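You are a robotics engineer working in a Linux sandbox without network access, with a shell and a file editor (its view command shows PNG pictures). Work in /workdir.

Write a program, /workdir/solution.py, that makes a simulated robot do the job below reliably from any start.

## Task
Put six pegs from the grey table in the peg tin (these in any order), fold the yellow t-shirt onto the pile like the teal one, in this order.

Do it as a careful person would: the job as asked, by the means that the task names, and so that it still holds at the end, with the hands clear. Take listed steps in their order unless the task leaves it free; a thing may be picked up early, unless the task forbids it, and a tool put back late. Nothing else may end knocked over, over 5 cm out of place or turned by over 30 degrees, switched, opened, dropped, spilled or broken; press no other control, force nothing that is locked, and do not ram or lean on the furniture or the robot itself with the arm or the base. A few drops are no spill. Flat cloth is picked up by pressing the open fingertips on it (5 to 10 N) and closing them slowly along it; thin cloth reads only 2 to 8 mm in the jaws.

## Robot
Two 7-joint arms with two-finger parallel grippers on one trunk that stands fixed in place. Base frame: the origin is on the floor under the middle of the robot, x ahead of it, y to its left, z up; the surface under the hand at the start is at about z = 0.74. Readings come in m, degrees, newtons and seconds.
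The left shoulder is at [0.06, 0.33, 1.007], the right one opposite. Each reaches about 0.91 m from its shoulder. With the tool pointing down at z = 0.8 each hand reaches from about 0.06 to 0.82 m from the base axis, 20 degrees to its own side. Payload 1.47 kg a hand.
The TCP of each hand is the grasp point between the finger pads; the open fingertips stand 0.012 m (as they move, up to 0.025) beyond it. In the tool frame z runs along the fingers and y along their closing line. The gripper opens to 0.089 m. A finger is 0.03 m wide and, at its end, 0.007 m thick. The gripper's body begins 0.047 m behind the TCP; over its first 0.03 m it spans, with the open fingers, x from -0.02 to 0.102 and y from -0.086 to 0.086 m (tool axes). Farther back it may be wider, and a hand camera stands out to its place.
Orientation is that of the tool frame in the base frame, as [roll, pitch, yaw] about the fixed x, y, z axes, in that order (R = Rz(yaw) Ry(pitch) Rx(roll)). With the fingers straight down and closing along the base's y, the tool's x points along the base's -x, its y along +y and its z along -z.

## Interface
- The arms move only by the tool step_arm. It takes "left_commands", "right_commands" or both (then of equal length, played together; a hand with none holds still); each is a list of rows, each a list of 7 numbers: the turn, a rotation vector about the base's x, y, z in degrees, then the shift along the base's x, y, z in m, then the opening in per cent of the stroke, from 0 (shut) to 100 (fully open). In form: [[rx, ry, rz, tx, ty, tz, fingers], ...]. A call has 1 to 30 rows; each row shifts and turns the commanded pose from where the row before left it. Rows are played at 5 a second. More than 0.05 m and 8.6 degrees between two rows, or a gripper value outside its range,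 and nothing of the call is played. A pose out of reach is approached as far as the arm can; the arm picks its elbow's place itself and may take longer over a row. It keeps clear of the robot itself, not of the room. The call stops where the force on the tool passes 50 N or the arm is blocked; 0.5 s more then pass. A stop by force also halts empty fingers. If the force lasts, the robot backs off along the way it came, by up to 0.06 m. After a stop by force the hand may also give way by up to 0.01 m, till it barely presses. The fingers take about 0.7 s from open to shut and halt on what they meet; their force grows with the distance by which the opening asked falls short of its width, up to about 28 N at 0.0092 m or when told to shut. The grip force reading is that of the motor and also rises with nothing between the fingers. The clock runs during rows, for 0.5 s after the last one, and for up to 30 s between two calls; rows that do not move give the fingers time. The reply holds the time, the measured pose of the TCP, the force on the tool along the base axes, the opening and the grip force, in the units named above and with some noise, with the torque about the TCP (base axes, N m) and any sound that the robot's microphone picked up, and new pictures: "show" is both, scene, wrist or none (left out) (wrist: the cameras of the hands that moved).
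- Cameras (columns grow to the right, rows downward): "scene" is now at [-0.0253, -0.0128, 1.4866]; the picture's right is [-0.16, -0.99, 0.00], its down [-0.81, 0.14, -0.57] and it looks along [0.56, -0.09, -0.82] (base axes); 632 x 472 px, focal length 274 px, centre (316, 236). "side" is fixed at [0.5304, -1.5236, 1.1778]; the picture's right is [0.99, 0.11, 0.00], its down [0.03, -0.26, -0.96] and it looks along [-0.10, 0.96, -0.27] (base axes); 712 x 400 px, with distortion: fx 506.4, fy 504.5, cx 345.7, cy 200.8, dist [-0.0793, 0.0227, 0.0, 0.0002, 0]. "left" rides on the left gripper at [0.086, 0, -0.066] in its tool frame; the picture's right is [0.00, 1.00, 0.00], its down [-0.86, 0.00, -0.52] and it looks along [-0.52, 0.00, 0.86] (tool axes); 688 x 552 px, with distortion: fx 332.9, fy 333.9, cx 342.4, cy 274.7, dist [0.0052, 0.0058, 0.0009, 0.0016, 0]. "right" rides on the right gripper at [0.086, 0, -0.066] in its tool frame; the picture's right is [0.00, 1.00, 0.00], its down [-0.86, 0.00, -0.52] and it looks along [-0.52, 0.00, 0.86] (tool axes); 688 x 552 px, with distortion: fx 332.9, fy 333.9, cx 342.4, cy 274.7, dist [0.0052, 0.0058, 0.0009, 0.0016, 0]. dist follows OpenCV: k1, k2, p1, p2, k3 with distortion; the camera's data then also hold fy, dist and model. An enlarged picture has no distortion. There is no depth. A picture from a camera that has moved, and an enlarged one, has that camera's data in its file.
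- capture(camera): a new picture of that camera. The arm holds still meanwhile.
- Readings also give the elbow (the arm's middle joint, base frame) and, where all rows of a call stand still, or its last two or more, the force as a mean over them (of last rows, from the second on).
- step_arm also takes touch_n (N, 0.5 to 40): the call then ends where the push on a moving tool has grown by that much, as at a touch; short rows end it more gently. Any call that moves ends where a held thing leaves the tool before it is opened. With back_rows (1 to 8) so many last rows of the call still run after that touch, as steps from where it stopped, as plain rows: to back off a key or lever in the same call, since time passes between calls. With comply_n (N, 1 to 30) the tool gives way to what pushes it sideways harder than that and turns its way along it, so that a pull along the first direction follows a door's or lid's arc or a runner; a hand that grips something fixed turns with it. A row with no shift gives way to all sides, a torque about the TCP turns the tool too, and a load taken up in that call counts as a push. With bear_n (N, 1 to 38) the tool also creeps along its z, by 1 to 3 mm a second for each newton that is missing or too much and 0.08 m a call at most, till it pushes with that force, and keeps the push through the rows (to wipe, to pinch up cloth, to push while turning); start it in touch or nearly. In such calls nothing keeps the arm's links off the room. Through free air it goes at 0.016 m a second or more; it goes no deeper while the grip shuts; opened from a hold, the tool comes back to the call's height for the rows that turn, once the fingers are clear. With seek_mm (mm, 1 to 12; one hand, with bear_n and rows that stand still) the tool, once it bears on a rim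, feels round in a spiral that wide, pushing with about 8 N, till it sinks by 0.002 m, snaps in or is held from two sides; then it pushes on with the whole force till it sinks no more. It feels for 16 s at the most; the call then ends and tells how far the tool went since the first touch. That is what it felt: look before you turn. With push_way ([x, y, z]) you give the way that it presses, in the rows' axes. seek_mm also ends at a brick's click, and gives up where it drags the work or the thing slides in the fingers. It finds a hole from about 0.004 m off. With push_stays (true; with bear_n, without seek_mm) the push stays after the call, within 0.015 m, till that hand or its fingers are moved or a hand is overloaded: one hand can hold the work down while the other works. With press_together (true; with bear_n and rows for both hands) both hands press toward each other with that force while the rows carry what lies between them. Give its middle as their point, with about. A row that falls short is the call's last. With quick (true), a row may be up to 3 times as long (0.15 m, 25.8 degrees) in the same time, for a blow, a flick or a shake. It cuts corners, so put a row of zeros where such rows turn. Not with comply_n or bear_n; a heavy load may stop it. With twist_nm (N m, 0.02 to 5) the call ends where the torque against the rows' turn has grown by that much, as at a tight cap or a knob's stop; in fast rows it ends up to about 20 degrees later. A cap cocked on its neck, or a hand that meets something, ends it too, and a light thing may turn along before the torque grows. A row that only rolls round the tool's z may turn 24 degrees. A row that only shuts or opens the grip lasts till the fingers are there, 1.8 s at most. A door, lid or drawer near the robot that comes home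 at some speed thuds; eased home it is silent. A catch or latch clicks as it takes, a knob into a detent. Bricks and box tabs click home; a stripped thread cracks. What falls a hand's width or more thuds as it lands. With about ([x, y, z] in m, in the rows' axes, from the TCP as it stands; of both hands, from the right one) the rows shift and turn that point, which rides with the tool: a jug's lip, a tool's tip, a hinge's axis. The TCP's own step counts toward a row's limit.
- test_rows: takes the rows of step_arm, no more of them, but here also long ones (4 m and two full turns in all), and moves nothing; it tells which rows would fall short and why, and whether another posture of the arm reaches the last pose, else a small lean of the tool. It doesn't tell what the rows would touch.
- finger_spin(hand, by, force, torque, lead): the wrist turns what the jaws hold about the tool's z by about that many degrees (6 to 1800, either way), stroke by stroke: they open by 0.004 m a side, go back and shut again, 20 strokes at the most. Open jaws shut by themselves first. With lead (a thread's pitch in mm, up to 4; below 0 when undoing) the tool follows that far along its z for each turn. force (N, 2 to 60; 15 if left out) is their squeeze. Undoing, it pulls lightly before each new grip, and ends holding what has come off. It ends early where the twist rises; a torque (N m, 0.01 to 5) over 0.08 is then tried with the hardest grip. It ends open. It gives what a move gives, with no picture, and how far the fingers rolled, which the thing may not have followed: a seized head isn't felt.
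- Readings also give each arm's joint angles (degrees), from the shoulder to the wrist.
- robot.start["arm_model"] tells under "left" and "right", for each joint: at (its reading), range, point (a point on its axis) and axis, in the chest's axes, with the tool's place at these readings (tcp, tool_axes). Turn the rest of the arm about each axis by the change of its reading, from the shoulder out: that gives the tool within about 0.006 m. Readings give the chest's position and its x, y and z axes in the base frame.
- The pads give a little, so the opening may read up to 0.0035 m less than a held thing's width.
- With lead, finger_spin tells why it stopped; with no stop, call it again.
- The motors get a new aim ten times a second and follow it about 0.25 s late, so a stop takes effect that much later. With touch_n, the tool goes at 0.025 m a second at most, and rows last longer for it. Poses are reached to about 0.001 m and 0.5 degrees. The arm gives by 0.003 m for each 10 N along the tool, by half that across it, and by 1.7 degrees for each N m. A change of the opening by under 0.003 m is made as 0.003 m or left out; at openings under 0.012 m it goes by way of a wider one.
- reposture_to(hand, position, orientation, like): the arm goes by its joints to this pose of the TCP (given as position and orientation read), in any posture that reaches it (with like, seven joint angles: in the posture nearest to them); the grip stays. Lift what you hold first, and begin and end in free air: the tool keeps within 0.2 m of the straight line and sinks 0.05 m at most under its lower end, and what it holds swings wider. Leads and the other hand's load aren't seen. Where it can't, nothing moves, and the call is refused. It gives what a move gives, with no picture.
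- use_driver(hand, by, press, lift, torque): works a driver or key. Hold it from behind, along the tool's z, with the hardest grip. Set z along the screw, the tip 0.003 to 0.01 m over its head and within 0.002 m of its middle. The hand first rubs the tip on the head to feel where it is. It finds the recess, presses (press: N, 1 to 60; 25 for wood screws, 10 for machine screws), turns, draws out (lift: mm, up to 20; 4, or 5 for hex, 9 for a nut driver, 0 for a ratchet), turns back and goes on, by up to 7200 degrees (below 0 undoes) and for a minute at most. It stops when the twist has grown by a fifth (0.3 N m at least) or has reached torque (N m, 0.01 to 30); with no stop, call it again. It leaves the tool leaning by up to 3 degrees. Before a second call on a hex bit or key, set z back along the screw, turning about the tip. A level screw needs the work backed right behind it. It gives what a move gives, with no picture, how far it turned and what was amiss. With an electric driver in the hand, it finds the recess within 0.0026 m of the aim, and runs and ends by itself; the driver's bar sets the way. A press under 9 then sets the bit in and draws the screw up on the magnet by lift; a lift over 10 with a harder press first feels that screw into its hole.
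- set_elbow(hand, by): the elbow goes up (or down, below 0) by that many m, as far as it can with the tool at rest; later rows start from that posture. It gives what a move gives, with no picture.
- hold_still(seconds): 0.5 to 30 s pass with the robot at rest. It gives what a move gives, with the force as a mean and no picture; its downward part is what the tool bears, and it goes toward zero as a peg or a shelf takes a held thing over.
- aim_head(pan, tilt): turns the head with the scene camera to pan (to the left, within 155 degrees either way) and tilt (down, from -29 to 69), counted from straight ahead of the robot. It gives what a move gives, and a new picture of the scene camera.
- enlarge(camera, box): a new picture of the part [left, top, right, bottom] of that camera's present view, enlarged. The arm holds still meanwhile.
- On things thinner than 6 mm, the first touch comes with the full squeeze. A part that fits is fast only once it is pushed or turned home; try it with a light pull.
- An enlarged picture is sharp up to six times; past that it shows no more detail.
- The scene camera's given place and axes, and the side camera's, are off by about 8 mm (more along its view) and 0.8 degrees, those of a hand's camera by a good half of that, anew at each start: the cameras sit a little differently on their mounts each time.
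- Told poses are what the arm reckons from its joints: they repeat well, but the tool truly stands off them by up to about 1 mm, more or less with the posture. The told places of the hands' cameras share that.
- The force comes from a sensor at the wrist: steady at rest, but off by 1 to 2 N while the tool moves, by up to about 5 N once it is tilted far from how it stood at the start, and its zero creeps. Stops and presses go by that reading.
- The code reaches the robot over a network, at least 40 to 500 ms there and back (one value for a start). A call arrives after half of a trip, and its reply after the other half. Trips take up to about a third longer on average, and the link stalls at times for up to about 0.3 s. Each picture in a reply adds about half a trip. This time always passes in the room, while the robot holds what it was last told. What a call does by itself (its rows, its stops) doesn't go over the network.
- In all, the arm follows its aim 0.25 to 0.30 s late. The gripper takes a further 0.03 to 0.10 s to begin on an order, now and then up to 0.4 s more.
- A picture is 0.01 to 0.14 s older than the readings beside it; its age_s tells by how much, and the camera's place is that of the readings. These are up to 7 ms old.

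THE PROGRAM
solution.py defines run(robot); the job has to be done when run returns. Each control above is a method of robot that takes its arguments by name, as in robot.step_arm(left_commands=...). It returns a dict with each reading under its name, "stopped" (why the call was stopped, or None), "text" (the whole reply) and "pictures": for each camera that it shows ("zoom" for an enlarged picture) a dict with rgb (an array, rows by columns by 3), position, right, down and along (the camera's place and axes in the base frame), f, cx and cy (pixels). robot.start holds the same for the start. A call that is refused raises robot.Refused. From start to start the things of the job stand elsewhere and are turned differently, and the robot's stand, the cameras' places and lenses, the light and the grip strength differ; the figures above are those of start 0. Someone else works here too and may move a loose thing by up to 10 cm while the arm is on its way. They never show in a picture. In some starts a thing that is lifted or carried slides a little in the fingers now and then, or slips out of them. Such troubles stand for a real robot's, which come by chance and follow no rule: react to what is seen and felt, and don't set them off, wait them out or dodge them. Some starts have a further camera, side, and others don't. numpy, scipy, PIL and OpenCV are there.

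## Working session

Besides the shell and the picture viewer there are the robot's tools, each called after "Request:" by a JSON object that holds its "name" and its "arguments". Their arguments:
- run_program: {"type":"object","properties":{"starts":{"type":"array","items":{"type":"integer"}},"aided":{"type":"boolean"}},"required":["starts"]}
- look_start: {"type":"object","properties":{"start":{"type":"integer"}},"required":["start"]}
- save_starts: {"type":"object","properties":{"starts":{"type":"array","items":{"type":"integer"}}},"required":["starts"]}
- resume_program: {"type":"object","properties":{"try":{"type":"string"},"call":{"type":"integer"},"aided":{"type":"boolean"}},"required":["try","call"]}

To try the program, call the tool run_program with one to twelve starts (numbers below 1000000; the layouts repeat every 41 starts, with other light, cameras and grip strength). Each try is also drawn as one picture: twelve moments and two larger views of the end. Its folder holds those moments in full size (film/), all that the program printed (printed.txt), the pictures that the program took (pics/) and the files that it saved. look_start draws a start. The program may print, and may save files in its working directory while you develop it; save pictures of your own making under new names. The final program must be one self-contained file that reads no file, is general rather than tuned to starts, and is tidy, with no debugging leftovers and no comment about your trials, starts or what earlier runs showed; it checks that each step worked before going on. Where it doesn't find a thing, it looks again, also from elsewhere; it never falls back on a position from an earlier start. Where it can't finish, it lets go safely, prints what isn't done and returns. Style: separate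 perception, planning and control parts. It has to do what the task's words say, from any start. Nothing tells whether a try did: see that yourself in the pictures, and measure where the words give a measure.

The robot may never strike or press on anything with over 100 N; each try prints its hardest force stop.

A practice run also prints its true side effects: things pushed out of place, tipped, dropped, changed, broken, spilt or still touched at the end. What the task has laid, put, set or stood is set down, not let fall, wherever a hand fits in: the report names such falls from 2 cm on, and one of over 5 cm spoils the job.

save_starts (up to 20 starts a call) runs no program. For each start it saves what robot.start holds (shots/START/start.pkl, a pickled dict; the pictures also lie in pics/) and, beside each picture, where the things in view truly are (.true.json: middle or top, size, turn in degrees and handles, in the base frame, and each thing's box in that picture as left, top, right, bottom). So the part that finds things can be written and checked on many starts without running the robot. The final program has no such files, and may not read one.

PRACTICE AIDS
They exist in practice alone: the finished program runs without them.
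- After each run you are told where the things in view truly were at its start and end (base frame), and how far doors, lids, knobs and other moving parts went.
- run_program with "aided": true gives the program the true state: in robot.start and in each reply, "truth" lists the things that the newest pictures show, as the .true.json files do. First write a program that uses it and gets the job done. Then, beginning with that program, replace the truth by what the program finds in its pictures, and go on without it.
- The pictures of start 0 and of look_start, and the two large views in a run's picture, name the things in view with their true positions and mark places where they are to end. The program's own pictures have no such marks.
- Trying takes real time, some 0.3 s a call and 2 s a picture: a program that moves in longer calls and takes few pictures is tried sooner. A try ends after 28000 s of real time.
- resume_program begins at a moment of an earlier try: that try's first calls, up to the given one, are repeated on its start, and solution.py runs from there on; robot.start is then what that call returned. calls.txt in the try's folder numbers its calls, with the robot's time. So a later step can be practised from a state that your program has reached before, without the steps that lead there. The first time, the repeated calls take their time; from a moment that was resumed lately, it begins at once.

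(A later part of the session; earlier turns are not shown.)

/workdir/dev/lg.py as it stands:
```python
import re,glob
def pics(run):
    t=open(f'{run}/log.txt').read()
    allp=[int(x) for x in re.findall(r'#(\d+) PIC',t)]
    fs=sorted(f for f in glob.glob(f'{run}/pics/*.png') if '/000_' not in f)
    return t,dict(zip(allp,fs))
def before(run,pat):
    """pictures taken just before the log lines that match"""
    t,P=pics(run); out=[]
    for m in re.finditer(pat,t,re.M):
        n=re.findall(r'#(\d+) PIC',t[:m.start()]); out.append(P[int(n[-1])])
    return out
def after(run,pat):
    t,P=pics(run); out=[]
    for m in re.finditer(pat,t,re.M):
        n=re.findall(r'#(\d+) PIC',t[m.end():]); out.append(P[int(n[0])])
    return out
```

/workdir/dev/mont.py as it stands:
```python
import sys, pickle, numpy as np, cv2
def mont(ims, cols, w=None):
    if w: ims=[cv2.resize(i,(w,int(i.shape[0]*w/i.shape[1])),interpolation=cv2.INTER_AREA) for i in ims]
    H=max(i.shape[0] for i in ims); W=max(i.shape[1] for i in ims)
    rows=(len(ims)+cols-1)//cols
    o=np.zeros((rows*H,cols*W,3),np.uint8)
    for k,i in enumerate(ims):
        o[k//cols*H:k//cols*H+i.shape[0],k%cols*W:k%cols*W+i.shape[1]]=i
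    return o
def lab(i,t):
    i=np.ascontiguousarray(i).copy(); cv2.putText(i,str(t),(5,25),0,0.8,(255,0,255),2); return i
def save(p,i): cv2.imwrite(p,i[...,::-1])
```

Request:
{"name": "run_program", "arguments": {"starts": [209,221,237,214,218,217,225,228,231,212,242,222], "aided": true}}

```text
start 209: the program ran to its end; ended at 105 s after 69 calls; force stops 0; side effects: none; picture: runs/015_start209/film.png
truly, at the start (base frame, m): peg middle [0.613, 0.357, 0.748], turned -30.0 degrees; peg tin top [0.833, 0.281, 0.744], turned 88.0 degrees; peg middle [0.416, -0.475, 0.748], turned -89.0 degrees; peg middle [0.386, -0.356, 0.748], turned 114.0 degrees; peg middle [0.495, 0.326, 0.748], turned -47.0 degrees; peg middle [0.717, 0.284, 0.748], turned -97.0 degrees; peg middle [0.541, -0.636, 0.748], turned -77.0 degrees; yellow t-shirt middle [0.526, -0.055, 0.742], its own corners (two of the hem, then the upper outer ends) [[0.294, 0.112, 0.742], [0.295, -0.221, 0.742], [0.641, -0.307, 0.743], [0.641, 0.198, 0.743]], the middle of its top edge [0.729, -0.055, 0.742], 100% lying open; folded teal t-shirt middle [0.624, -0.449, 0.771], turned -100.0 degrees; folded blue t-shirt middle [0.634, -0.451, 0.75], turned -102.0 degrees
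truly, at the end (base frame, m): peg middle [0.804, 0.283, 0.773], turned -5.0 degrees; peg tin top [0.833, 0.281, 0.744], turned 88.0 degrees; peg middle [0.416, -0.475, 0.748], turned -89.0 degrees; peg middle [0.386, -0.356, 0.748], turned 114.0 degrees; peg middle [0.613, 0.357, 0.748], turned -30.0 degrees; peg middle [0.717, 0.284, 0.748], turned -97.0 degrees; peg middle [0.541, -0.636, 0.748], turned -77.0 degrees; yellow t-shirt middle [0.526, -0.055, 0.742], its own corners (two of the hem, then the upper outer ends) [[0.294, 0.112, 0.742], [0.295, -0.221, 0.742], [0.641, -0.307, 0.743], [0.641, 0.198, 0.743]], the middle of its top edge [0.729, -0.055, 0.742], 100% lying open; fudge box middle [0.435, -0.76, 0.75], turned -8.0 degrees; folded teal t-shirt middle [0.624, -0.449, 0.771], turned -100.0 degrees
Not done: put the pegs in the tin, fold the shirt onto the pile; the tin does not stay in its place.

start 221: the program ran to its end; ended at 459 s after 247 calls; force stops 0; side effects: none; picture: runs/015_start221/film.png
truly, at the start (base frame, m): peg middle [0.356, 0.435, 0.748], turned -7.0 degrees; peg middle [0.428, 0.256, 0.748], turned -121.0 degrees; peg middle [0.39, -0.263, 0.748], turned -74.0 degrees; peg middle [0.476, 0.509, 0.748], turned 177.0 degrees; peg middle [0.338, -0.478, 0.748], turned 32.0 degrees; peg middle [0.546, -0.583, 0.748], turned -4.0 degrees; yellow t-shirt middle [0.535, 0.018, 0.742], its own corners (two of the hem, then the upper outer ends) [[0.302, 0.183, 0.742], [0.305, -0.15, 0.742], [0.652, -0.233, 0.743], [0.647, 0.272, 0.743]], the middle of its top edge [0.738, 0.02, 0.742], 100% lying open; folded teal t-shirt middle [0.589, -0.397, 0.771], turned -101.0 degrees; folded blue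 t-shirt middle [0.599, -0.399, 0.75], turned -104.0 degrees
truly, at the end (base frame, m): peg middle [0.852, 0.48, 0.752], turned 8.0 degrees; peg tin top [0.854, 0.449, 0.744], turned -100.0 degrees; peg middle [0.855, 0.414, 0.752], turned 179.0 degrees; peg middle [0.859, 0.449, 0.752], turned -172.0 degrees; peg middle [0.853, 0.464, 0.752], turned 8.0 degrees; peg middle [0.857, 0.431, 0.752], turned 3.0 degrees; peg middle [0.855, 0.45, 0.767], turned 9.0 degrees; yellow t-shirt middle [0.569, -0.392, 0.795], its own corners (two of the hem, then the upper outer ends) [[0.669, -0.378, 0.787], [0.63, -0.478, 0.787], [0.634, -0.355, 0.802], [0.61, -0.445, 0.791]], the middle of its top edge [0.689, -0.414, 0.783], 29% lying open; fudge box middle [0.435, -0.71, 0.75], turned -8.0 degrees; folded teal t-shirt middle [0.576, -0.402, 0.771], turned -104.0 degrees; folded blue t-shirt middle [0.585, -0.407, 0.75], turned -104.0 degrees; blue mailer left inner wall middle [0.43, -0.843, 0.741], turned to 0.0 degrees (shut 90.0, open 0.0)
truly, parts that move: blue mailer left inner wall turns from 90 (shut) to 0 (open) degrees: 0 at the start, 0 to 0 on the way, 0 at the end; blue mailer left wall top turns from 90 (shut) to 0 (open) degrees: 0 at the start, 0 to 0 on the way, 0 at the end; blue mailer left outer wall turns from 90 (shut) to 0 (open) degrees: -0 at the start, -0 to -0 on the way, -0 at the end; blue mailer left back ear turns from 90 (shut) to 0 (open) degrees: 0 at the start, 0 to 0 on the way, 0 at the end; blue mailer left lid wing turns from 90 (shut) to 0 (open) degrees: 0 at the start, 0 to 0 on the way, 0 at the end

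start 237: the program ran to its end; ended at 487 s after 247 calls; force stops 0; side effects: none; picture: runs/015_start237/film.png
truly, at the start (base frame, m): peg middle [0.479, -0.581, 0.748], turned 7.0 degrees; peg tin top [0.804, 0.409, 0.744], turned 74.0 degrees; peg middle [0.44, 0.414, 0.748], turned -17.0 degrees; peg middle [0.369, -0.453, 0.748], turned 94.0 degrees; peg middle [0.358, -0.337, 0.748], turned 5.0 degrees; peg middle [0.483, 0.22, 0.748], turned -80.0 degrees; peg middle [0.461, 0.506, 0.748], turned -8.0 degrees; yellow t-shirt middle [0.526, -0.005, 0.742], its own corners (two of the hem, then the upper outer ends) [[0.294, 0.162, 0.742], [0.295, -0.171, 0.742], [0.641, -0.257, 0.743], [0.641, 0.248, 0.743]], the middle of its top edge [0.729, -0.005, 0.742], 100% lying open; folded teal t-shirt middle [0.561, -0.387, 0.771], turned -98.0 degrees; folded blue t-shirt middle [0.571, -0.391, 0.75], turned -101.0 degrees; peg tin middle [0.804, 0.409, 0.765], turned 74.0 degrees
truly, at the end (base frame, m): peg middle [0.801, 0.441, 0.752], turned 6.0 degrees; peg tin top [0.804, 0.409, 0.744], turned 74.0 degrees; peg middle [0.798, 0.363, 0.752], turned -2.0 degrees; peg middle [0.809, 0.411, 0.752], turned 6.0 degrees; peg middle [0.805, 0.426, 0.752], turned 6.0 degrees; peg middle [0.805, 0.389, 0.752], turned -178.0 degrees; peg middle [0.805, 0.411, 0.767], turned 6.0 degrees; yellow t-shirt middle [0.543, -0.383, 0.797], its own corners (two of the hem, then the upper outer ends) [[0.627, -0.363, 0.802], [0.628, -0.466, 0.786], [0.585, -0.359, 0.805], [0.582, -0.366, 0.811]], the middle of its top edge [0.657, -0.402, 0.783], 27% lying open; fudge box middle [0.435, -0.71, 0.75], turned -8.0 degrees; folded teal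 t-shirt middle [0.55, -0.39, 0.771], turned -100.0 degrees; folded blue t-shirt middle [0.559, -0.398, 0.75], turned -100.0 degrees; blue mailer left inner wall middle [0.43, -0.843, 0.741], turned to 0.0 degrees (shut 90.0, open 0.0)
truly, parts that move: blue mailer left inner wall turns from 90 (shut) to 0 (open) degrees: 0 at the start, 0 to 0 on the way, 0 at the end; blue mailer left wall top turns from 90 (shut) to 0 (open) degrees: 0 at the start, 0 to 0 on the way, 0 at the end; blue mailer left outer wall turns from 90 (shut) to 0 (open) degrees: -0 at the start, -0 to -0 on the way, -0 at the end; blue mailer left back ear turns from 90 (shut) to 0 (open) degrees: 0 at the start, 0 to 0 on the way, 0 at the end; blue mailer left lid wing turns from 90 (shut) to 0 (open) degrees: 0 at the start, 0 to 0 on the way, 0 at the end; blue mailer left front ear turns from 90 (shut) to 0 (open) degrees: -0 at the start, -0 to -0 on the way, -0 at the end

start 214: the program ran to its end; ended at 487 s after 275 calls; force stops 0; side effects: none; picture: runs/015_start214/film.png
truly, at the start (base frame, m): peg middle [0.401, 0.473, 0.748], turned -96.0 degrees; peg tin top [0.758, 0.378, 0.744], turned -4.0 degrees; peg middle [0.473, -0.622, 0.748], turned -160.0 degrees; peg middle [0.42, -0.316, 0.748], turned -92.0 degrees; peg middle [0.493, 0.365, 0.748], turned -88.0 degrees; peg middle [0.571, 0.455, 0.748], turned -177.0 degrees; peg middle [0.45, -0.217, 0.748], turned 3.0 degrees; yellow t-shirt middle [0.576, -0.005, 0.742], its own corners (two of the hem, then the upper outer ends) [[0.345, 0.162, 0.742], [0.345, -0.171, 0.742], [0.691, -0.257, 0.743], [0.691, 0.247, 0.743]], the middle of its top edge [0.779, -0.005, 0.742], 100%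 lying open; folded teal t-shirt middle [0.629, -0.417, 0.771], turned -108.0 degrees; folded blue t-shirt middle [0.639, -0.415, 0.75], turned -111.0 degrees; peg tin middle [0.758, 0.378, 0.765], turned -4.0 degrees
truly, at the end (base frame, m): peg middle [0.759, 0.434, 0.752], turned -176.0 degrees; peg tin top [0.758, 0.378, 0.744], turned -4.0 degrees; peg middle [0.764, 0.34, 0.752], turned -176.0 degrees; peg middle [0.762, 0.39, 0.752], turned -175.0 degrees; peg middle [0.756, 0.416, 0.752], turned 4.0 degrees; peg middle [0.763, 0.355, 0.752], turned 4.0 degrees; peg middle [0.76, 0.371, 0.752], turned -175.0 degrees; yellow t-shirt middle [0.624, -0.408, 0.796], its own corners (two of the hem, then the upper outer ends) [[0.707, -0.409, 0.789], [0.694, -0.465, 0.789], [0.685, -0.433, 0.787], [0.68, -0.375, 0.812]], the middle of its top edge [0.733, -0.444, 0.783], 27% lying open; fudge box middle [0.485, -0.71, 0.75], turned -8.0 degrees; folded teal t-shirt middle [0.627, -0.415, 0.771], turned -107.0 degrees
truly, parts that move: blue mailer left inner wall turns from 90 (shut) to 0 (open) degrees: 0 at the start, 0 to 0 on the way, 0 at the end; blue mailer left wall top turns from 90 (shut) to 0 (open) degrees: 0 at the start, 0 to 0 on the way, 0 at the end; blue mailer left outer wall turns from 90 (shut) to 0 (open) degrees: -0 at the start, -0 to -0 on the way, -0 at the end; blue mailer left back ear turns from 90 (shut) to 0 (open) degrees: 0 at the start, 0 to 0 on the way, 0 at the end; blue mailer left front ear turns from 90 (shut) to 0 (open) degrees: -0 at the start, -0 to -0 on the way, -0 at the end

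start 218: the program ran to its end; ended at 335 s after 187 calls; force stops 0; side effects: none; picture: runs/015_start218/film.png
truly, at the start (base frame, m): peg middle [0.354, 0.312, 0.748], turned 107.0 degrees; peg tin top [0.53, 0.37, 0.744], turned -90.0 degrees; peg middle [0.378, 0.439, 0.748], turned -122.0 degrees; peg middle [0.429, -0.446, 0.748], turned -163.0 degrees; peg middle [0.703, 0.43, 0.748], turned -75.0 degrees; peg middle [0.323, -0.416, 0.748], turned 54.0 degrees; peg middle [0.443, -0.368, 0.748], turned 32.0 degrees; yellow t-shirt middle [0.526, -0.005, 0.742], its own corners (two of the hem, then the upper outer ends) [[0.294, 0.162, 0.742], [0.295, -0.171, 0.742], [0.641, -0.257, 0.743], [0.641, 0.248, 0.743]], the middle of its top edge [0.729, -0.005, 0.742], 100% lying open; peg tin middle [0.53, 0.37, 0.765], turned -90.0 degrees; folded teal t-shirt middle [0.69, -0.379, 0.771], turned -97.0 degrees
truly, at the end (base frame, m): peg middle [0.529, 0.412, 0.752], turned -175.0 degrees; peg tin top [0.53, 0.37, 0.744], turned -90.0 degrees; peg middle [0.531, 0.32, 0.752], turned -179.0 degrees; peg middle [0.529, 0.375, 0.752], turned 5.0 degrees; peg middle [0.528, 0.393, 0.752], turned 8.0 degrees; peg middle [0.534, 0.351, 0.752], turned -179.0 degrees; peg middle [0.703, 0.43, 0.748], turned -75.0 degrees; yellow t-shirt middle [0.526, -0.005, 0.742], its own corners (two of the hem, then the upper outer ends) [[0.294, 0.162, 0.742], [0.295, -0.171, 0.742], [0.641, -0.257, 0.743], [0.641, 0.248, 0.743]], the middle of its top edge [0.729, -0.005, 0.742], 100% lying open; fudge box middle [0.435, -0.71, 0.75], turned -8.0 degrees; peg tin middle [0.53, 0.37, 0.765], turned -90.0 degrees; blue mailer left inner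 wall middle [0.43, -0.843, 0.741], turned to 0.0 degrees (shut 90.0, open 0.0)
truly, parts that move: blue mailer left inner wall turns from 90 (shut) to 0 (open) degrees: 0 at the start, 0 to 0 on the way, 0 at the end; blue mailer left wall top turns from 90 (shut) to 0 (open) degrees: 0 at the start, 0 to 0 on the way, 0 at the end
Not done: put the pegs in the tin, fold the shirt onto the pile; only 5 of the pegs were put in the tin.

start 217: the program ran to its end; ended at 860 s after 440 calls; force stops 0; side effects: none; picture: runs/015_start217/film.png
truly, at the start (base frame, m): peg middle [0.579, 0.355, 0.748], turned -133.0 degrees; peg tin top [0.737, 0.338, 0.744], turned -13.0 degrees; peg middle [0.446, 0.264, 0.748], turned 103.0 degrees; peg middle [0.562, -0.468, 0.748], turned -13.0 degrees; peg middle [0.513, -0.579, 0.748], turned -104.0 degrees; peg middle [0.567, -0.371, 0.748], turned -38.0 degrees; peg middle [0.589, 0.141, 0.748], turned 90.0 degrees; yellow t-shirt middle [0.676, -0.105, 0.742], its own corners (two of the hem, then the upper outer ends) [[0.445, 0.062, 0.742], [0.445, -0.271, 0.742], [0.791, -0.357, 0.743], [0.791, 0.147, 0.743]], the middle of its top edge [0.879, -0.105, 0.742], 100% lying open; folded teal t-shirt middle [0.817, -0.513, 0.771], turned -70.0 degrees; folded blue t-shirt middle [0.826, -0.504, 0.75], turned -73.0 degrees
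truly, at the end (base frame, m): peg middle [0.738, 0.392, 0.752], turned -179.0 degrees; peg tin top [0.737, 0.338, 0.744], turned -13.0 degrees; peg middle [0.742, 0.28, 0.752], turned 178.0 degrees; peg middle [0.741, 0.346, 0.752], turned -179.0 degrees; peg middle [0.738, 0.362, 0.752], turned 1.0 degrees; peg middle [0.737, 0.325, 0.752], turned 1.0 degrees; peg middle [0.737, 0.335, 0.763], turned 1.0 degrees; yellow t-shirt middle [0.784, -0.519, 0.794], its own corners (two of the hem, then the upper outer ends) [[0.856, -0.462, 0.797], [0.891, -0.537, 0.788], [0.812, -0.464, 0.798], [0.84, -0.499, 0.79]], the middle of its top edge [0.887, -0.487, 0.783], 26% lying open
truly, parts that move: blue mailer left inner wall turns from 90 (shut) to 0 (open) degrees: 0 at the start, 0 to 0 on the way, 0 at the end; blue mailer left outer wall turns from 90 (shut) to 0 (open) degrees: -0 at the start, -0 to -0 on the way, -0 at the end; blue mailer left front ear turns from 90 (shut) to 0 (open) degrees: -0 at the start, -0 to -0 on the way, -0 at the end; blue mailer left wall top turns from 90 (shut) to 0 (open) degrees: 0 at the start, 0 to 0 on the way, 0 at the end; blue mailer left lid wing turns from 90 (shut) to 0 (open) degrees: 0 at the start, 0 to 0 on the way, 0 at the end; blue mailer left back ear turns from 90 (shut) to 0 (open) degrees: 0 at the start, 0 to 0 on the way, 0 at the end

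start 225: the program ran to its end; ended at 512 s after 297 calls; force stops 0; side effects: none; picture: runs/015_start225/film.png
truly, at the start (base frame, m): peg middle [0.526, -0.191, 0.748], turned 18.0 degrees; peg tin top [0.754, 0.421, 0.744], turned -96.0 degrees; peg middle [0.56, 0.506, 0.748], turned 150.0 degrees; peg middle [0.614, -0.529, 0.748], turned 104.0 degrees; peg middle [0.546, -0.453, 0.748], turned -116.0 degrees; peg middle [0.745, 0.56, 0.748], turned -168.0 degrees; peg middle [0.604, 0.422, 0.748], turned -5.0 degrees; yellow t-shirt middle [0.676, 0.045, 0.742], its own corners (two of the hem, then the upper outer ends) [[0.444, 0.212, 0.742], [0.445, -0.121, 0.742], [0.791, -0.207, 0.743], [0.791, 0.298, 0.743]], the middle of its top edge [0.879, 0.045, 0.742], 100% lying open; peg tin middle [0.754, 0.421, 0.765], turned -96.0 degrees
truly, at the end (base frame, m): peg middle [0.75, 0.442, 0.752], turned 7.0 degrees; peg tin top [0.754, 0.421, 0.744], turned -96.0 degrees; peg middle [0.763, 0.367, 0.752], turned -173.0 degrees; peg middle [0.759, 0.395, 0.752], turned -173.0 degrees; peg middle [0.754, 0.427, 0.752], turned 7.0 degrees; peg middle [0.758, 0.412, 0.752], turned -173.0 degrees; peg middle [0.757, 0.419, 0.765], turned -173.0 degrees; yellow t-shirt middle [0.778, -0.347, 0.795], its own corners (two of the hem, then the upper outer ends) [[0.869, -0.335, 0.784], [0.832, -0.451, 0.792], [0.844, -0.316, 0.801], [0.828, -0.386, 0.787]], the middle of its top edge [0.894, -0.371, 0.779], 29% lying open; fudge box middle [0.585, -0.66, 0.75], turned -8.0 degrees
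truly, parts that move: blue mailer left inner wall turns from 90 (shut) to 0 (open) degrees: 0 at the start, 0 to 0 on the way, 0 at the end; blue mailer left wall top turns from 90 (shut) to 0 (open) degrees: 0 at the start, 0 to 0 on the way, 0 at the end; blue mailer left outer wall turns from 90 (shut) to 0 (open) degrees: -0 at the start, -0 to -0 on the way, -0 at the end; blue mailer left front ear turns from 90 (shut) to 0 (open) degrees: -0 at the start, -0 to -0 on the way, -0 at the end; blue mailer left back ear turns from 90 (shut) to 0 (open) degrees: 0 at the start, 0 to 0 on the way, 0 at the end; blue mailer left lid wing turns from 90 (shut) to 0 (open) degrees: 0 at the start, 0 to 0 on the way, 0 at the end

start 228: the program ran to its end; ended at 573 s after 288 calls; force stops 0; side effects: none; picture: runs/015_start228/film.png
truly, at the start (base frame, m): peg middle [0.482, -0.648, 0.748], turned -61.0 degrees; peg tin top [0.881, 0.364, 0.744], turned -118.0 degrees; peg middle [0.603, -0.255, 0.748], turned 10.0 degrees; peg middle [0.555, -0.63, 0.748], turned -105.0 degrees; peg middle [0.677, 0.351, 0.748], turned 82.0 degrees; peg middle [0.498, 0.229, 0.748], turned 86.0 degrees; peg middle [0.573, 0.347, 0.748], turned 132.0 degrees; yellow t-shirt middle [0.676, -0.055, 0.742], its own corners (two of the hem, then the upper outer ends) [[0.444, 0.112, 0.742], [0.445, -0.221, 0.742], [0.791, -0.307, 0.743], [0.791, 0.198, 0.743]], the middle of its top edge [0.879, -0.055, 0.742], 100% lying open
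truly, at the end (base frame, m): peg middle [0.878, 0.415, 0.752], turned 1.0 degrees; peg tin top [0.881, 0.364, 0.744], turned -118.0 degrees; peg middle [0.869, 0.339, 0.752], turned 160.0 degrees; peg middle [0.885, 0.372, 0.752], turned 172.0 degrees; peg middle [0.882, 0.395, 0.752], turned 1.0 degrees; peg middle [0.885, 0.353, 0.752], turned -14.0 degrees; peg middle [0.883, 0.363, 0.764], turned -11.0 degrees; yellow t-shirt middle [0.722, -0.456, 0.796], its own corners (two of the hem, then the upper outer ends) [[0.811, -0.407, 0.792], [0.805, -0.523, 0.786], [0.781, -0.423, 0.796], [0.78, -0.453, 0.785]], the middle of its top edge [0.837, -0.461, 0.783], 28% lying open
truly, parts that move: blue mailer left inner wall turns from 90 (shut) to 0 (open) degrees: 0 at the start, 0 to 0 on the way, 0 at the end; blue mailer left wall top turns from 90 (shut) to 0 (open) degrees: 0 at the start, 0 to 0 on the way, 0 at the end; blue mailer left outer wall turns from 90 (shut) to 0 (open) degrees: -0 at the start, -0 to -0 on the way, -0 at the end; blue mailer left front ear turns from 90 (shut) to 0 (open) degrees: -0 at the start, -0 to -0 on the way, -0 at the end; blue mailer left back ear turns from 90 (shut) to 0 (open) degrees: 0 at the start, 0 to 0 on the way, 0 at the end; blue mailer left lid wing turns from 90 (shut) to 0 (open) degrees: 0 at the start, 0 to 0 on the way, 0 at the end

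start 231: the program ran to its end; ended at 509 s after 290 calls; force stops 0; side effects: none; picture: runs/015_start231/film.png
truly, at the start (base frame, m): peg middle [0.59, 0.156, 0.748], turned 149.0 degrees; peg tin top [0.767, 0.39, 0.744], turned -68.0 degrees; peg middle [0.559, 0.346, 0.748], turned -15.0 degrees; peg middle [0.491, 0.426, 0.748], turned -5.0 degrees; peg middle [0.487, -0.577, 0.748], turned -25.0 degrees; peg middle [0.513, -0.435, 0.748], turned 78.0 degrees; peg middle [0.491, -0.666, 0.748], turned 9.0 degrees; yellow t-shirt middle [0.676, -0.055, 0.742], its own corners (two of the hem, then the upper outer ends) [[0.444, 0.112, 0.742], [0.445, -0.221, 0.742], [0.791, -0.307, 0.743], [0.791, 0.198, 0.743]], the middle of its top edge [0.879, -0.055, 0.742], 100% lying open
truly, at the end (base frame, m): peg middle [0.756, 0.421, 0.752], turned 12.0 degrees; peg tin top [0.767, 0.39, 0.744], turned -68.0 degrees; peg middle [0.773, 0.343, 0.752], turned 6.0 degrees; peg middle [0.771, 0.389, 0.752], turned -172.0 degrees; peg middle [0.767, 0.406, 0.752], turned -172.0 degrees; peg middle [0.77, 0.373, 0.752], turned 8.0 degrees; peg middle [0.766, 0.397, 0.765], turned 8.0 degrees; yellow t-shirt middle [0.734, -0.44, 0.797], its own corners (two of the hem, then the upper outer ends) [[0.818, -0.365, 0.791], [0.81, -0.52, 0.786], [0.793, -0.434, 0.792], [0.779, -0.454, 0.799]], the middle of its top edge [0.85, -0.422, 0.783], 29% lying open
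truly, parts that move: blue mailer left inner wall turns from 90 (shut) to 0 (open) degrees: 0 at the start, 0 to 0 on the way, 0 at the end; blue mailer left wall top turns from 90 (shut) to 0 (open) degrees: 0 at the start, 0 to 0 on the way, 0 at the end; blue mailer left outer wall turns from 90 (shut) to 0 (open) degrees: -0 at the start, -0 to -0 on the way, -0 at the end; blue mailer left front ear turns from 90 (shut) to 0 (open) degrees: -0 at the start, -0 to -0 on the way, -0 at the end; blue mailer left back ear turns from 90 (shut) to 0 (open) degrees: 0 at the start, 0 to 0 on the way, 0 at the end; blue mailer left lid wing turns from 90 (shut) to 0 (open) degrees: 0 at the start, 0 to 0 on the way, 0 at the end

start 212: the program ran to its end; ended at 547 s after 288 calls; force stops 0; side effects: none; picture: runs/015_start212/film.png
truly, at the start (base frame, m): peg middle [0.378, 0.086, 0.748], turned -6.0 degrees; peg tin top [0.54, 0.298, 0.744], turned -84.0 degrees; peg middle [0.366, 0.398, 0.748], turned -54.0 degrees; peg middle [0.446, -0.593, 0.748], turned 125.0 degrees; peg middle [0.347, -0.618, 0.748], turned 170.0 degrees; peg middle [0.579, -0.683, 0.748], turned 153.0 degrees; peg middle [0.411, 0.277, 0.748], turned -113.0 degrees; yellow t-shirt middle [0.526, -0.105, 0.742], its own corners (two of the hem, then the upper outer ends) [[0.295, 0.062, 0.742], [0.295, -0.271, 0.742], [0.641, -0.357, 0.743], [0.641, 0.148, 0.743]], the middle of its top edge [0.729, -0.105, 0.742], 100% lying open; peg tin middle [0.54, 0.298, 0.765], turned -84.0 degrees
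truly, at the end (base frame, m): peg middle [0.543, 0.341, 0.752], turned 177.0 degrees; peg tin top [0.54, 0.298, 0.744], turned -84.0 degrees; peg middle [0.536, 0.256, 0.752], turned -4.0 degrees; peg middle [0.54, 0.297, 0.752], turned -4.0 degrees; peg middle [0.541, 0.324, 0.752], turned -4.0 degrees; peg middle [0.54, 0.278, 0.752], turned -4.0 degrees; peg middle [0.539, 0.299, 0.767], turned -3.0 degrees; yellow t-shirt middle [0.644, -0.496, 0.795], its own corners (two of the hem, then the upper outer ends) [[0.739, -0.464, 0.788], [0.71, -0.549, 0.785], [0.709, -0.449, 0.809], [0.703, -0.508, 0.786]], the middle of its top edge [0.763, -0.519, 0.779], 28% lying open; fudge box middle [0.435, -0.81, 0.75], turned -8.0 degrees; folded teal t-shirt middle [0.644, -0.5, 0.771], turned -101.0 degrees
truly, parts that move: blue mailer left inner wall turns from 90 (shut) to 0 (open) degrees: 0 at the start, 0 to 0 on the way, 0 at the end; blue mailer left wall top turns from 90 (shut) to 0 (open) degrees: 0 at the start, 0 to 0 on the way, 0 at the end; blue mailer left outer wall turns from 90 (shut) to 0 (open) degrees: -0 at the start, -0 to -0 on the way, -0 at the end; blue mailer left front ear turns from 90 (shut) to 0 (open) degrees: -0 at the start, -0 to -0 on the way, -0 at the end; blue mailer left lid wing turns from 90 (shut) to 0 (open) degrees: 0 at the start, 0 to 0 on the way, 0 at the end

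start 242: the program ran to its end; ended at 19 s after 22 calls; force stops 0; side effects: none; picture: runs/015_start242/film.png
truly, at the start (base frame, m): peg middle [0.772, 0.375, 0.748], turned 86.0 degrees; peg tin top [0.935, 0.37, 0.744], turned -103.0 degrees; peg middle [0.652, 0.273, 0.748], turned -7.0 degrees; peg middle [0.414, -0.31, 0.748], turned 69.0 degrees; peg middle [0.594, 0.364, 0.748], turned 161.0 degrees; peg middle [0.51, -0.338, 0.748], turned 83.0 degrees; peg middle [0.487, -0.458, 0.748], turned 90.0 degrees; yellow t-shirt middle [0.626, -0.005, 0.742], its own corners (two of the hem, then the upper outer ends) [[0.394, 0.162, 0.742], [0.395, -0.171, 0.742], [0.741, -0.257, 0.743], [0.741, 0.248, 0.743]], the middle of its top edge [0.829, -0.005, 0.742], 100% lying open; folded teal t-shirt middle [0.697, -0.421, 0.771], turned -108.0 degrees; folded blue t-shirt middle [0.706, -0.419, 0.75], turned -111.0 degrees
truly, at the end (base frame, m): peg middle [0.772, 0.375, 0.748], turned 86.0 degrees; peg tin top [0.935, 0.37, 0.744], turned -103.0 degrees; peg middle [0.652, 0.273, 0.748], turned -7.0 degrees; peg middle [0.414, -0.31, 0.748], turned 69.0 degrees; peg middle [0.594, 0.364, 0.748], turned 161.0 degrees; peg middle [0.51, -0.338, 0.748], turned 83.0 degrees; peg middle [0.487, -0.458, 0.748], turned 90.0 degrees; yellow t-shirt middle [0.626, -0.005, 0.742], its own corners (two of the hem, then the upper outer ends) [[0.394, 0.162, 0.742], [0.395, -0.171, 0.742], [0.741, -0.257, 0.743], [0.741, 0.248, 0.743]], the middle of its top edge [0.829, -0.005, 0.742], 100% lying open; fudge box middle [0.535, -0.71, 0.75], turned -8.0 degrees
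Not done: put the pegs in the tin, fold the shirt onto the pile; the pile cannot be seen.

start 222: the program ran to its end; ended at 520 s after 273 calls; force stops 0; side effects: none; picture: runs/015_start222/film.png
truly, at the start (base frame, m): peg middle [0.414, -0.478, 0.748], turned 164.0 degrees; peg tin top [0.726, 0.335, 0.744], turned 120.0 degrees; peg middle [0.462, 0.277, 0.748], turned -38.0 degrees; peg middle [0.405, -0.64, 0.748], turned 66.0 degrees; peg middle [0.469, -0.251, 0.748], turned 15.0 degrees; peg middle [0.46, 0.449, 0.748], turned -131.0 degrees; peg middle [0.663, 0.477, 0.748], turned -17.0 degrees; yellow t-shirt middle [0.576, -0.055, 0.742], its own corners (two of the hem, then the upper outer ends) [[0.344, 0.112, 0.742], [0.345, -0.221, 0.742], [0.691, -0.307, 0.743], [0.691, 0.198, 0.743]], the middle of its top edge [0.779, -0.055, 0.742], 100% lying open; peg tin middle [0.726, 0.335, 0.765], turned 120.0 degrees; folded teal t-shirt middle [0.643, -0.473, 0.771], turned -95.0 degrees
truly, at the end (base frame, m): peg middle [0.725, 0.391, 0.752], turned 1.0 degrees; peg tin top [0.726, 0.335, 0.744], turned 120.0 degrees; peg middle [0.728, 0.28, 0.752], turned -179.0 degrees; peg middle [0.727, 0.346, 0.752], turned 2.0 degrees; peg middle [0.726, 0.361, 0.752], turned 2.0 degrees; peg middle [0.73, 0.299, 0.752], turned -179.0 degrees; peg middle [0.73, 0.316, 0.752], turned -179.0 degrees; yellow t-shirt middle [0.63, -0.466, 0.796], its own corners (two of the hem, then the upper outer ends) [[0.724, -0.434, 0.795], [0.691, -0.582, 0.801], [0.7, -0.432, 0.804], [0.66, -0.498, 0.786]], the middle of its top edge [0.753, -0.468, 0.782], 29% lying open; fudge box middle [0.485, -0.76, 0.75], turned -8.0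 degrees; folded teal t-shirt middle [0.637, -0.466, 0.771], turned -97.0 degrees
truly, parts that move: blue mailer left inner wall turns from 90 (shut) to 0 (open) degrees: 0 at the start, 0 to 0 on the way, 0 at the end; blue mailer left wall top turns from 90 (shut) to 0 (open) degrees: 0 at the start, 0 to 0 on the way, 0 at the end; blue mailer left outer wall turns from 90 (shut) to 0 (open) degrees: -0 at the start, -0 to -0 on the way, -0 at the end; blue mailer left front ear turns from 90 (shut) to 0 (open) degrees: -0 at the start, -0 to -0 on the way, -0 at the end; blue mailer left back ear turns from 90 (shut) to 0 (open) degrees: 0 at the start, 0 to 0 on the way, 0 at the end; blue mailer left lid wing turns from 90 (shut) to 0 (open) degrees: 0 at the start, 0 to 0 on the way, 0 at the end
Not done: fold the shirt onto the pile; the shirt does not lie neatly on the pile.
```

```bash
cd /workdir; grep -v "^  #.*P(\|REPOST" runs/015_start209/log.txt | sed -e 's/PIC capture {.camera.: .\([a-z]*\).}.*/PIC \1/' | cut -c1-170 | tail -32; echo; grep -v "^  #.*P(\|REPOST" runs/015_start242/log.txt | cut -c1-150 | head -14; echo; grep "^loose\|^search\|^pick_up" runs/015_start218/log.txt | cut -c1-330; ls runs/015_start242/pics | head -4; ls runs/015_start209/pics | grep png | tail -14 | tr '\n' ' '
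```

```text
  #22 PIC left
  #25 PIC left
  #28 PIC left
calibrate [[{position:[0.3631, -0.2124, 1.0818],right:[-0.6651, 0.7468, 0.0012],down:[0.6395, 0.5687, 0.5173],along:[0.3856, 0.3449, -0.8559],f:332.9,cx:342.4,cy:274.7,fy
  #31 PIC left
find_tin [B(0.831,0.268 a-2.3 0.500x0.500)] -> B(0.834,0.282 a-2.3 0.148x0.160)
  #33 PIC aim_head {'pan': 0, 'tilt': 48} 
  #34 PIC enlarge {'camera': 'scene', 'box': [0, 165, 309, 411]} 
find_pegs [B(0.569,0.358 a-0.5 0.800x0.660)] -> [B(0.498,0.313 a133.4 0.098x0.015),B(0.616,0.344 a151.2 0.098x0.015)]
  #35 PIC enlarge {'camera': 'scene', 'box': [197, 166, 509, 412]} 
find_pegs [B(0.565,-0.082 a-0.5 0.800x0.660)] -> [B(0.382,-0.356 a113.8 0.098x0.015)]
  #36 PIC enlarge {'camera': 'scene', 'box': [383, 166, 632, 414]} 
find_pegs [B(0.561,-0.582 a-0.5 0.800x0.660)] -> [B(0.412,-0.478 a91.6 0.098x0.015),B(0.534,-0.640 a103.6 0.098x0.015),B(0.382,-0.356 a113.8 0.098x0.015)]
loose_pegs [] -> [B(0.498,0.313 a133.4 0.098x0.015),B(0.616,0.344 a151.2 0.098x0.015),B(0.382,-0.356 a113.8 0.098x0.015),B(0.412,-0.478 a91.6 0.098x0.015),B(0.534,-0.640 
  #40 PIC left
find_pegs [B(0.498,0.313 a0.0 0.400x0.400)] -> [B(0.496,0.325 a133.5 0.098x0.015),B(0.615,0.356 a150.9 0.098x0.015)]
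grasp [left,P(0.499,0.322,0.006 y-47 l10,-11 o0.036)] -> True
pick_up [B(0.498,0.313 a133.4 0.098x0.015),{left:15,right:0}] -> [left,P(0.499,0.322,0.006 y-47 l10,-11 o0.036)]
  #46 PIC left
tin_is_at [B(0.834,0.282 a-2.3 0.148x0.160)] -> False
  #50 PIC left
find_tin [B(0.834,0.282 a-2.3 0.500x0.500)] -> B(0.834,0.283 a-2.3 0.148x0.158)
  #53 PIC left
tin_is_at [B(0.834,0.283 a-2.3 0.148x0.158)] -> False
  #57 PIC left
find_tin [B(0.834,0.283 a-2.3 0.500x0.500)] -> B(0.835,0.282 a-2.3 0.150x0.158)
  #60 PIC left
tin_is_at [B(0.835,0.282 a-2.3 0.150x0.158)] -> False
  #64 PIC left
find_tin [B(0.835,0.282 a-2.3 0.500x0.500)] -> B(0.834,0.282 a-2.3 0.150x0.160)
   TEXT stopped in row 5 (left hand): the force on the tool changed by as much as was asked; the commanded pose now lies on the row's line, as far along as the tool got
END

  #3 PIC aim_head {'pan': 0, 'tilt': 48} 
  #4 PIC enlarge {'camera': 'scene', 'box': [151, 160, 480, 375]} 
find_shirt [B(0.650,0.000 a0.0 1.000x0.900)] -> F(0.367,0.013 a0.7)
find_tin [B(0.650,0.000 a0.0 1.000x0.900)] -> B(0.877,0.379 a-12.5 0.142x0.152)
find_pile [B(0.650,0.000 a0.0 1.000x0.900)] -> None
  #5 PIC enlarge {'camera': 'scene', 'box': [5, 160, 334, 375]} 
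find_pile [B(0.650,0.400 a0.0 1.000x0.900)] -> None
  #6 PIC enlarge {'camera': 'scene', 'box': [297, 160, 626, 375]} 
find_pile [B(0.650,-0.400 a0.0 1.000x0.900)] -> None
  #7 PIC aim_head {'pan': 25, 'tilt': 40} 
  #8 PIC enlarge {'camera': 'scene', 'box': [216, 190, 593, 472]} 
find_pile [B(0.650,0.000 a0.0 1.000x0.900)] -> None
  #9 PIC enlarge {'camera': 'scene', 'box': [128, 176, 426, 452]} 
find_pile [B(0.650,0.400 a0.0 1.000x0.900)] -> None

loose_pegs [] -> [B(0.354,0.312 a106.9 0.098x0.015),B(0.377,0.436 a57.9 0.098x0.015),B(0.428,-0.448 a-163.7 0.098x0.015),B(0.444,-0.368 a-149.4 0.098x0.015),B(0.323,-0.416 a53.7 0.098x0.015)]
pick_up [B(0.354,0.312 a106.9 0.098x0.015),{left:0,right:0}] -> [left,P(0.353,0.315,0.003 y-72 l0,-0 o0.036)]
pick_up [B(0.377,0.436 a57.9 0.098x0.015),{left:0,right:0}] -> [left,P(0.375,0.438,0.003 y59 l0,0 o0.036)]
pick_up [B(0.444,-0.368 a-149.4 0.098x0.015),{left:0,right:0}] -> [right,P(0.445,-0.368,0.003 y32 l0,0 o0.036)]
pick_up [B(0.365,0.274 a-10.5 0.098x0.015),{left:0}] -> [left,P(0.363,0.274,0.003 y-10 l0,-0 o0.036)]
pick_up [B(0.323,-0.416 a53.7 0.098x0.015),{left:0,right:0}] -> [right,P(0.325,-0.416,0.003 y54 l0,0 o0.036)]
pick_up [B(0.365,0.274 a-10.5 0.098x0.015),{left:0}] -> [left,P(0.362,0.275,0.003 y-10 l0,-0 o0.036)]
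pick_up [B(0.428,-0.448 a-163.7 0.098x0.015),{left:0,right:0}] -> [right,P(0.428,-0.447,0.003 y17 l0,0 o0.036)]
pick_up [B(0.365,0.274 a-10.5 0.098x0.015),{left:0}] -> [left,P(0.363,0.274,0.003 y-9 l0,-0 o0.036)]
loose_pegs [] -> []
search [] -> []
000_left.json
000_left.png
000_right.json
000_right.png
031_left.png 034_left.png 038_left.png 040_scene.png 041_zoom.png 042_zoom.png 043_zoom.png 048_left.png 055_left.png 060_left.png 064_left.png 068_left.png 072_left.png 076_left.png 
```

```bash
cd /workdir/dev; python3 ev.py 015 pe 6 221 237 214 217 225 228 231 212 222 | cut -c1-180
```

```text
221 p over near,far,right,left [0, 4, -16, 23] corners [[-102, -65], [101, -72], [99, 106], [-106, 97]] neck [110, 27] top 0.814 blue [9, -6] 0
221 e over near,far,right,left [-2, 7, -4, 10] corners [[-100, -79], [104, -83], [98, 95], [-104, 83]] neck [113, 16] top 0.815 blue [10, -3] 0
237 p over near,far,right,left [0, 1, -16, 15] corners [[-99, -72], [100, -72], [93, 104], [-105, 86]] neck [105, 15] top 0.822 blue [9, -3] 0
237 e over near,far,right,left [-2, 4, -8, 6] corners [[-97, -81], [103, -80], [95, 96], [-103, 78]] neck [107, 7] top 0.822 blue [10, -6] 0
214 p over near,far,right,left [6, -6, -13, 8] corners [[-116, -72], [93, -81], [89, 102], [-110, 92]] neck [96, 7] top 0.822 blue [8, -3] -1
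214 e over near,far,right,left [-5, 5, -8, 3] corners [[-105, -78], [104, -85], [101, 98], [-99, 87]] neck [110, 3] top 0.822 blue [6, -1] -1
217 p over near,far,right,left [9, -3, -18, 8] corners [[-115, 90], [-117, -62], [93, -75], [97, 94]] neck [100, 14] top 0.819 blue [18, 1] 3
217 e over near,far,right,left [12, -34, -1, -10] corners [[-132, 76], [-139, -77], [65, -85], [68, 80]] neck [70, -4] top 0.818 blue [-7, -3] 1
225 p over near,far,right,left [6, 3, 6, 8] corners [[-110, -76], [106, -76], [93, 101], [-112, 81]] neck [103, 15] top 0.819 blue [11, 4] -3
225 e over near,far,right,left [-8, 11, 10, 5] corners [[-98, -81], [120, -77], [105, 99], [-100, 77]] neck [117, 13] top 0.819 blue [7, 1] -3
228 p over near,far,right,left [7, -7, -14, 14] corners [[-116, -67], [93, -69], [87, 110], [-119, 90]] neck [99, 9] top 0.819 blue [14, -7] -1
228 e over near,far,right,left [-4, 1, -2, 5] corners [[-108, 84], [-108, -76], [123, -56], [97, 99]] neck [108, -2] top 0.819 blue [7, -2] -2
231 p over near,far,right,left [8, -3, -14, 23] corners [[-121, 84], [-104, -70], [98, -66], [94, 110]] neck [97, 33] top 0.825 blue [14, 0] -2
231 e over near,far,right,left [-1, 6, -3, 17] corners [[-112, 79], [-95, -81], [109, -74], [96, 108]] neck [109, 24] top 0.824 blue [10, 0] -2
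212 p over near,far,right,left [6, 6, -17, 16] corners [[-111, 85], [-112, -74], [109, -76], [94, 102]] neck [109, 14] top 0.818 blue [10, -1] 0
212 e over near,far,right,left [-6, 15, -7, 7] corners [[-103, -84], [120, -86], [96, 101], [-100, 76]] neck [120, 4] top 0.819 blue [7, -6] 0
222 p over near,far,right,left [0, 3, 11, 11] corners [[-105, -70], [102, -62], [98, 99], [-113, 92]] neck [106, 27] top 0.821 blue [10, -4] 0
222 e over near,far,right,left [-6, 9, 25, -4] corners [[-99, -85], [109, -77], [124, 69], [-105, 79]] neck [115, 12] top 0.822 blue [9, -5] -1
```

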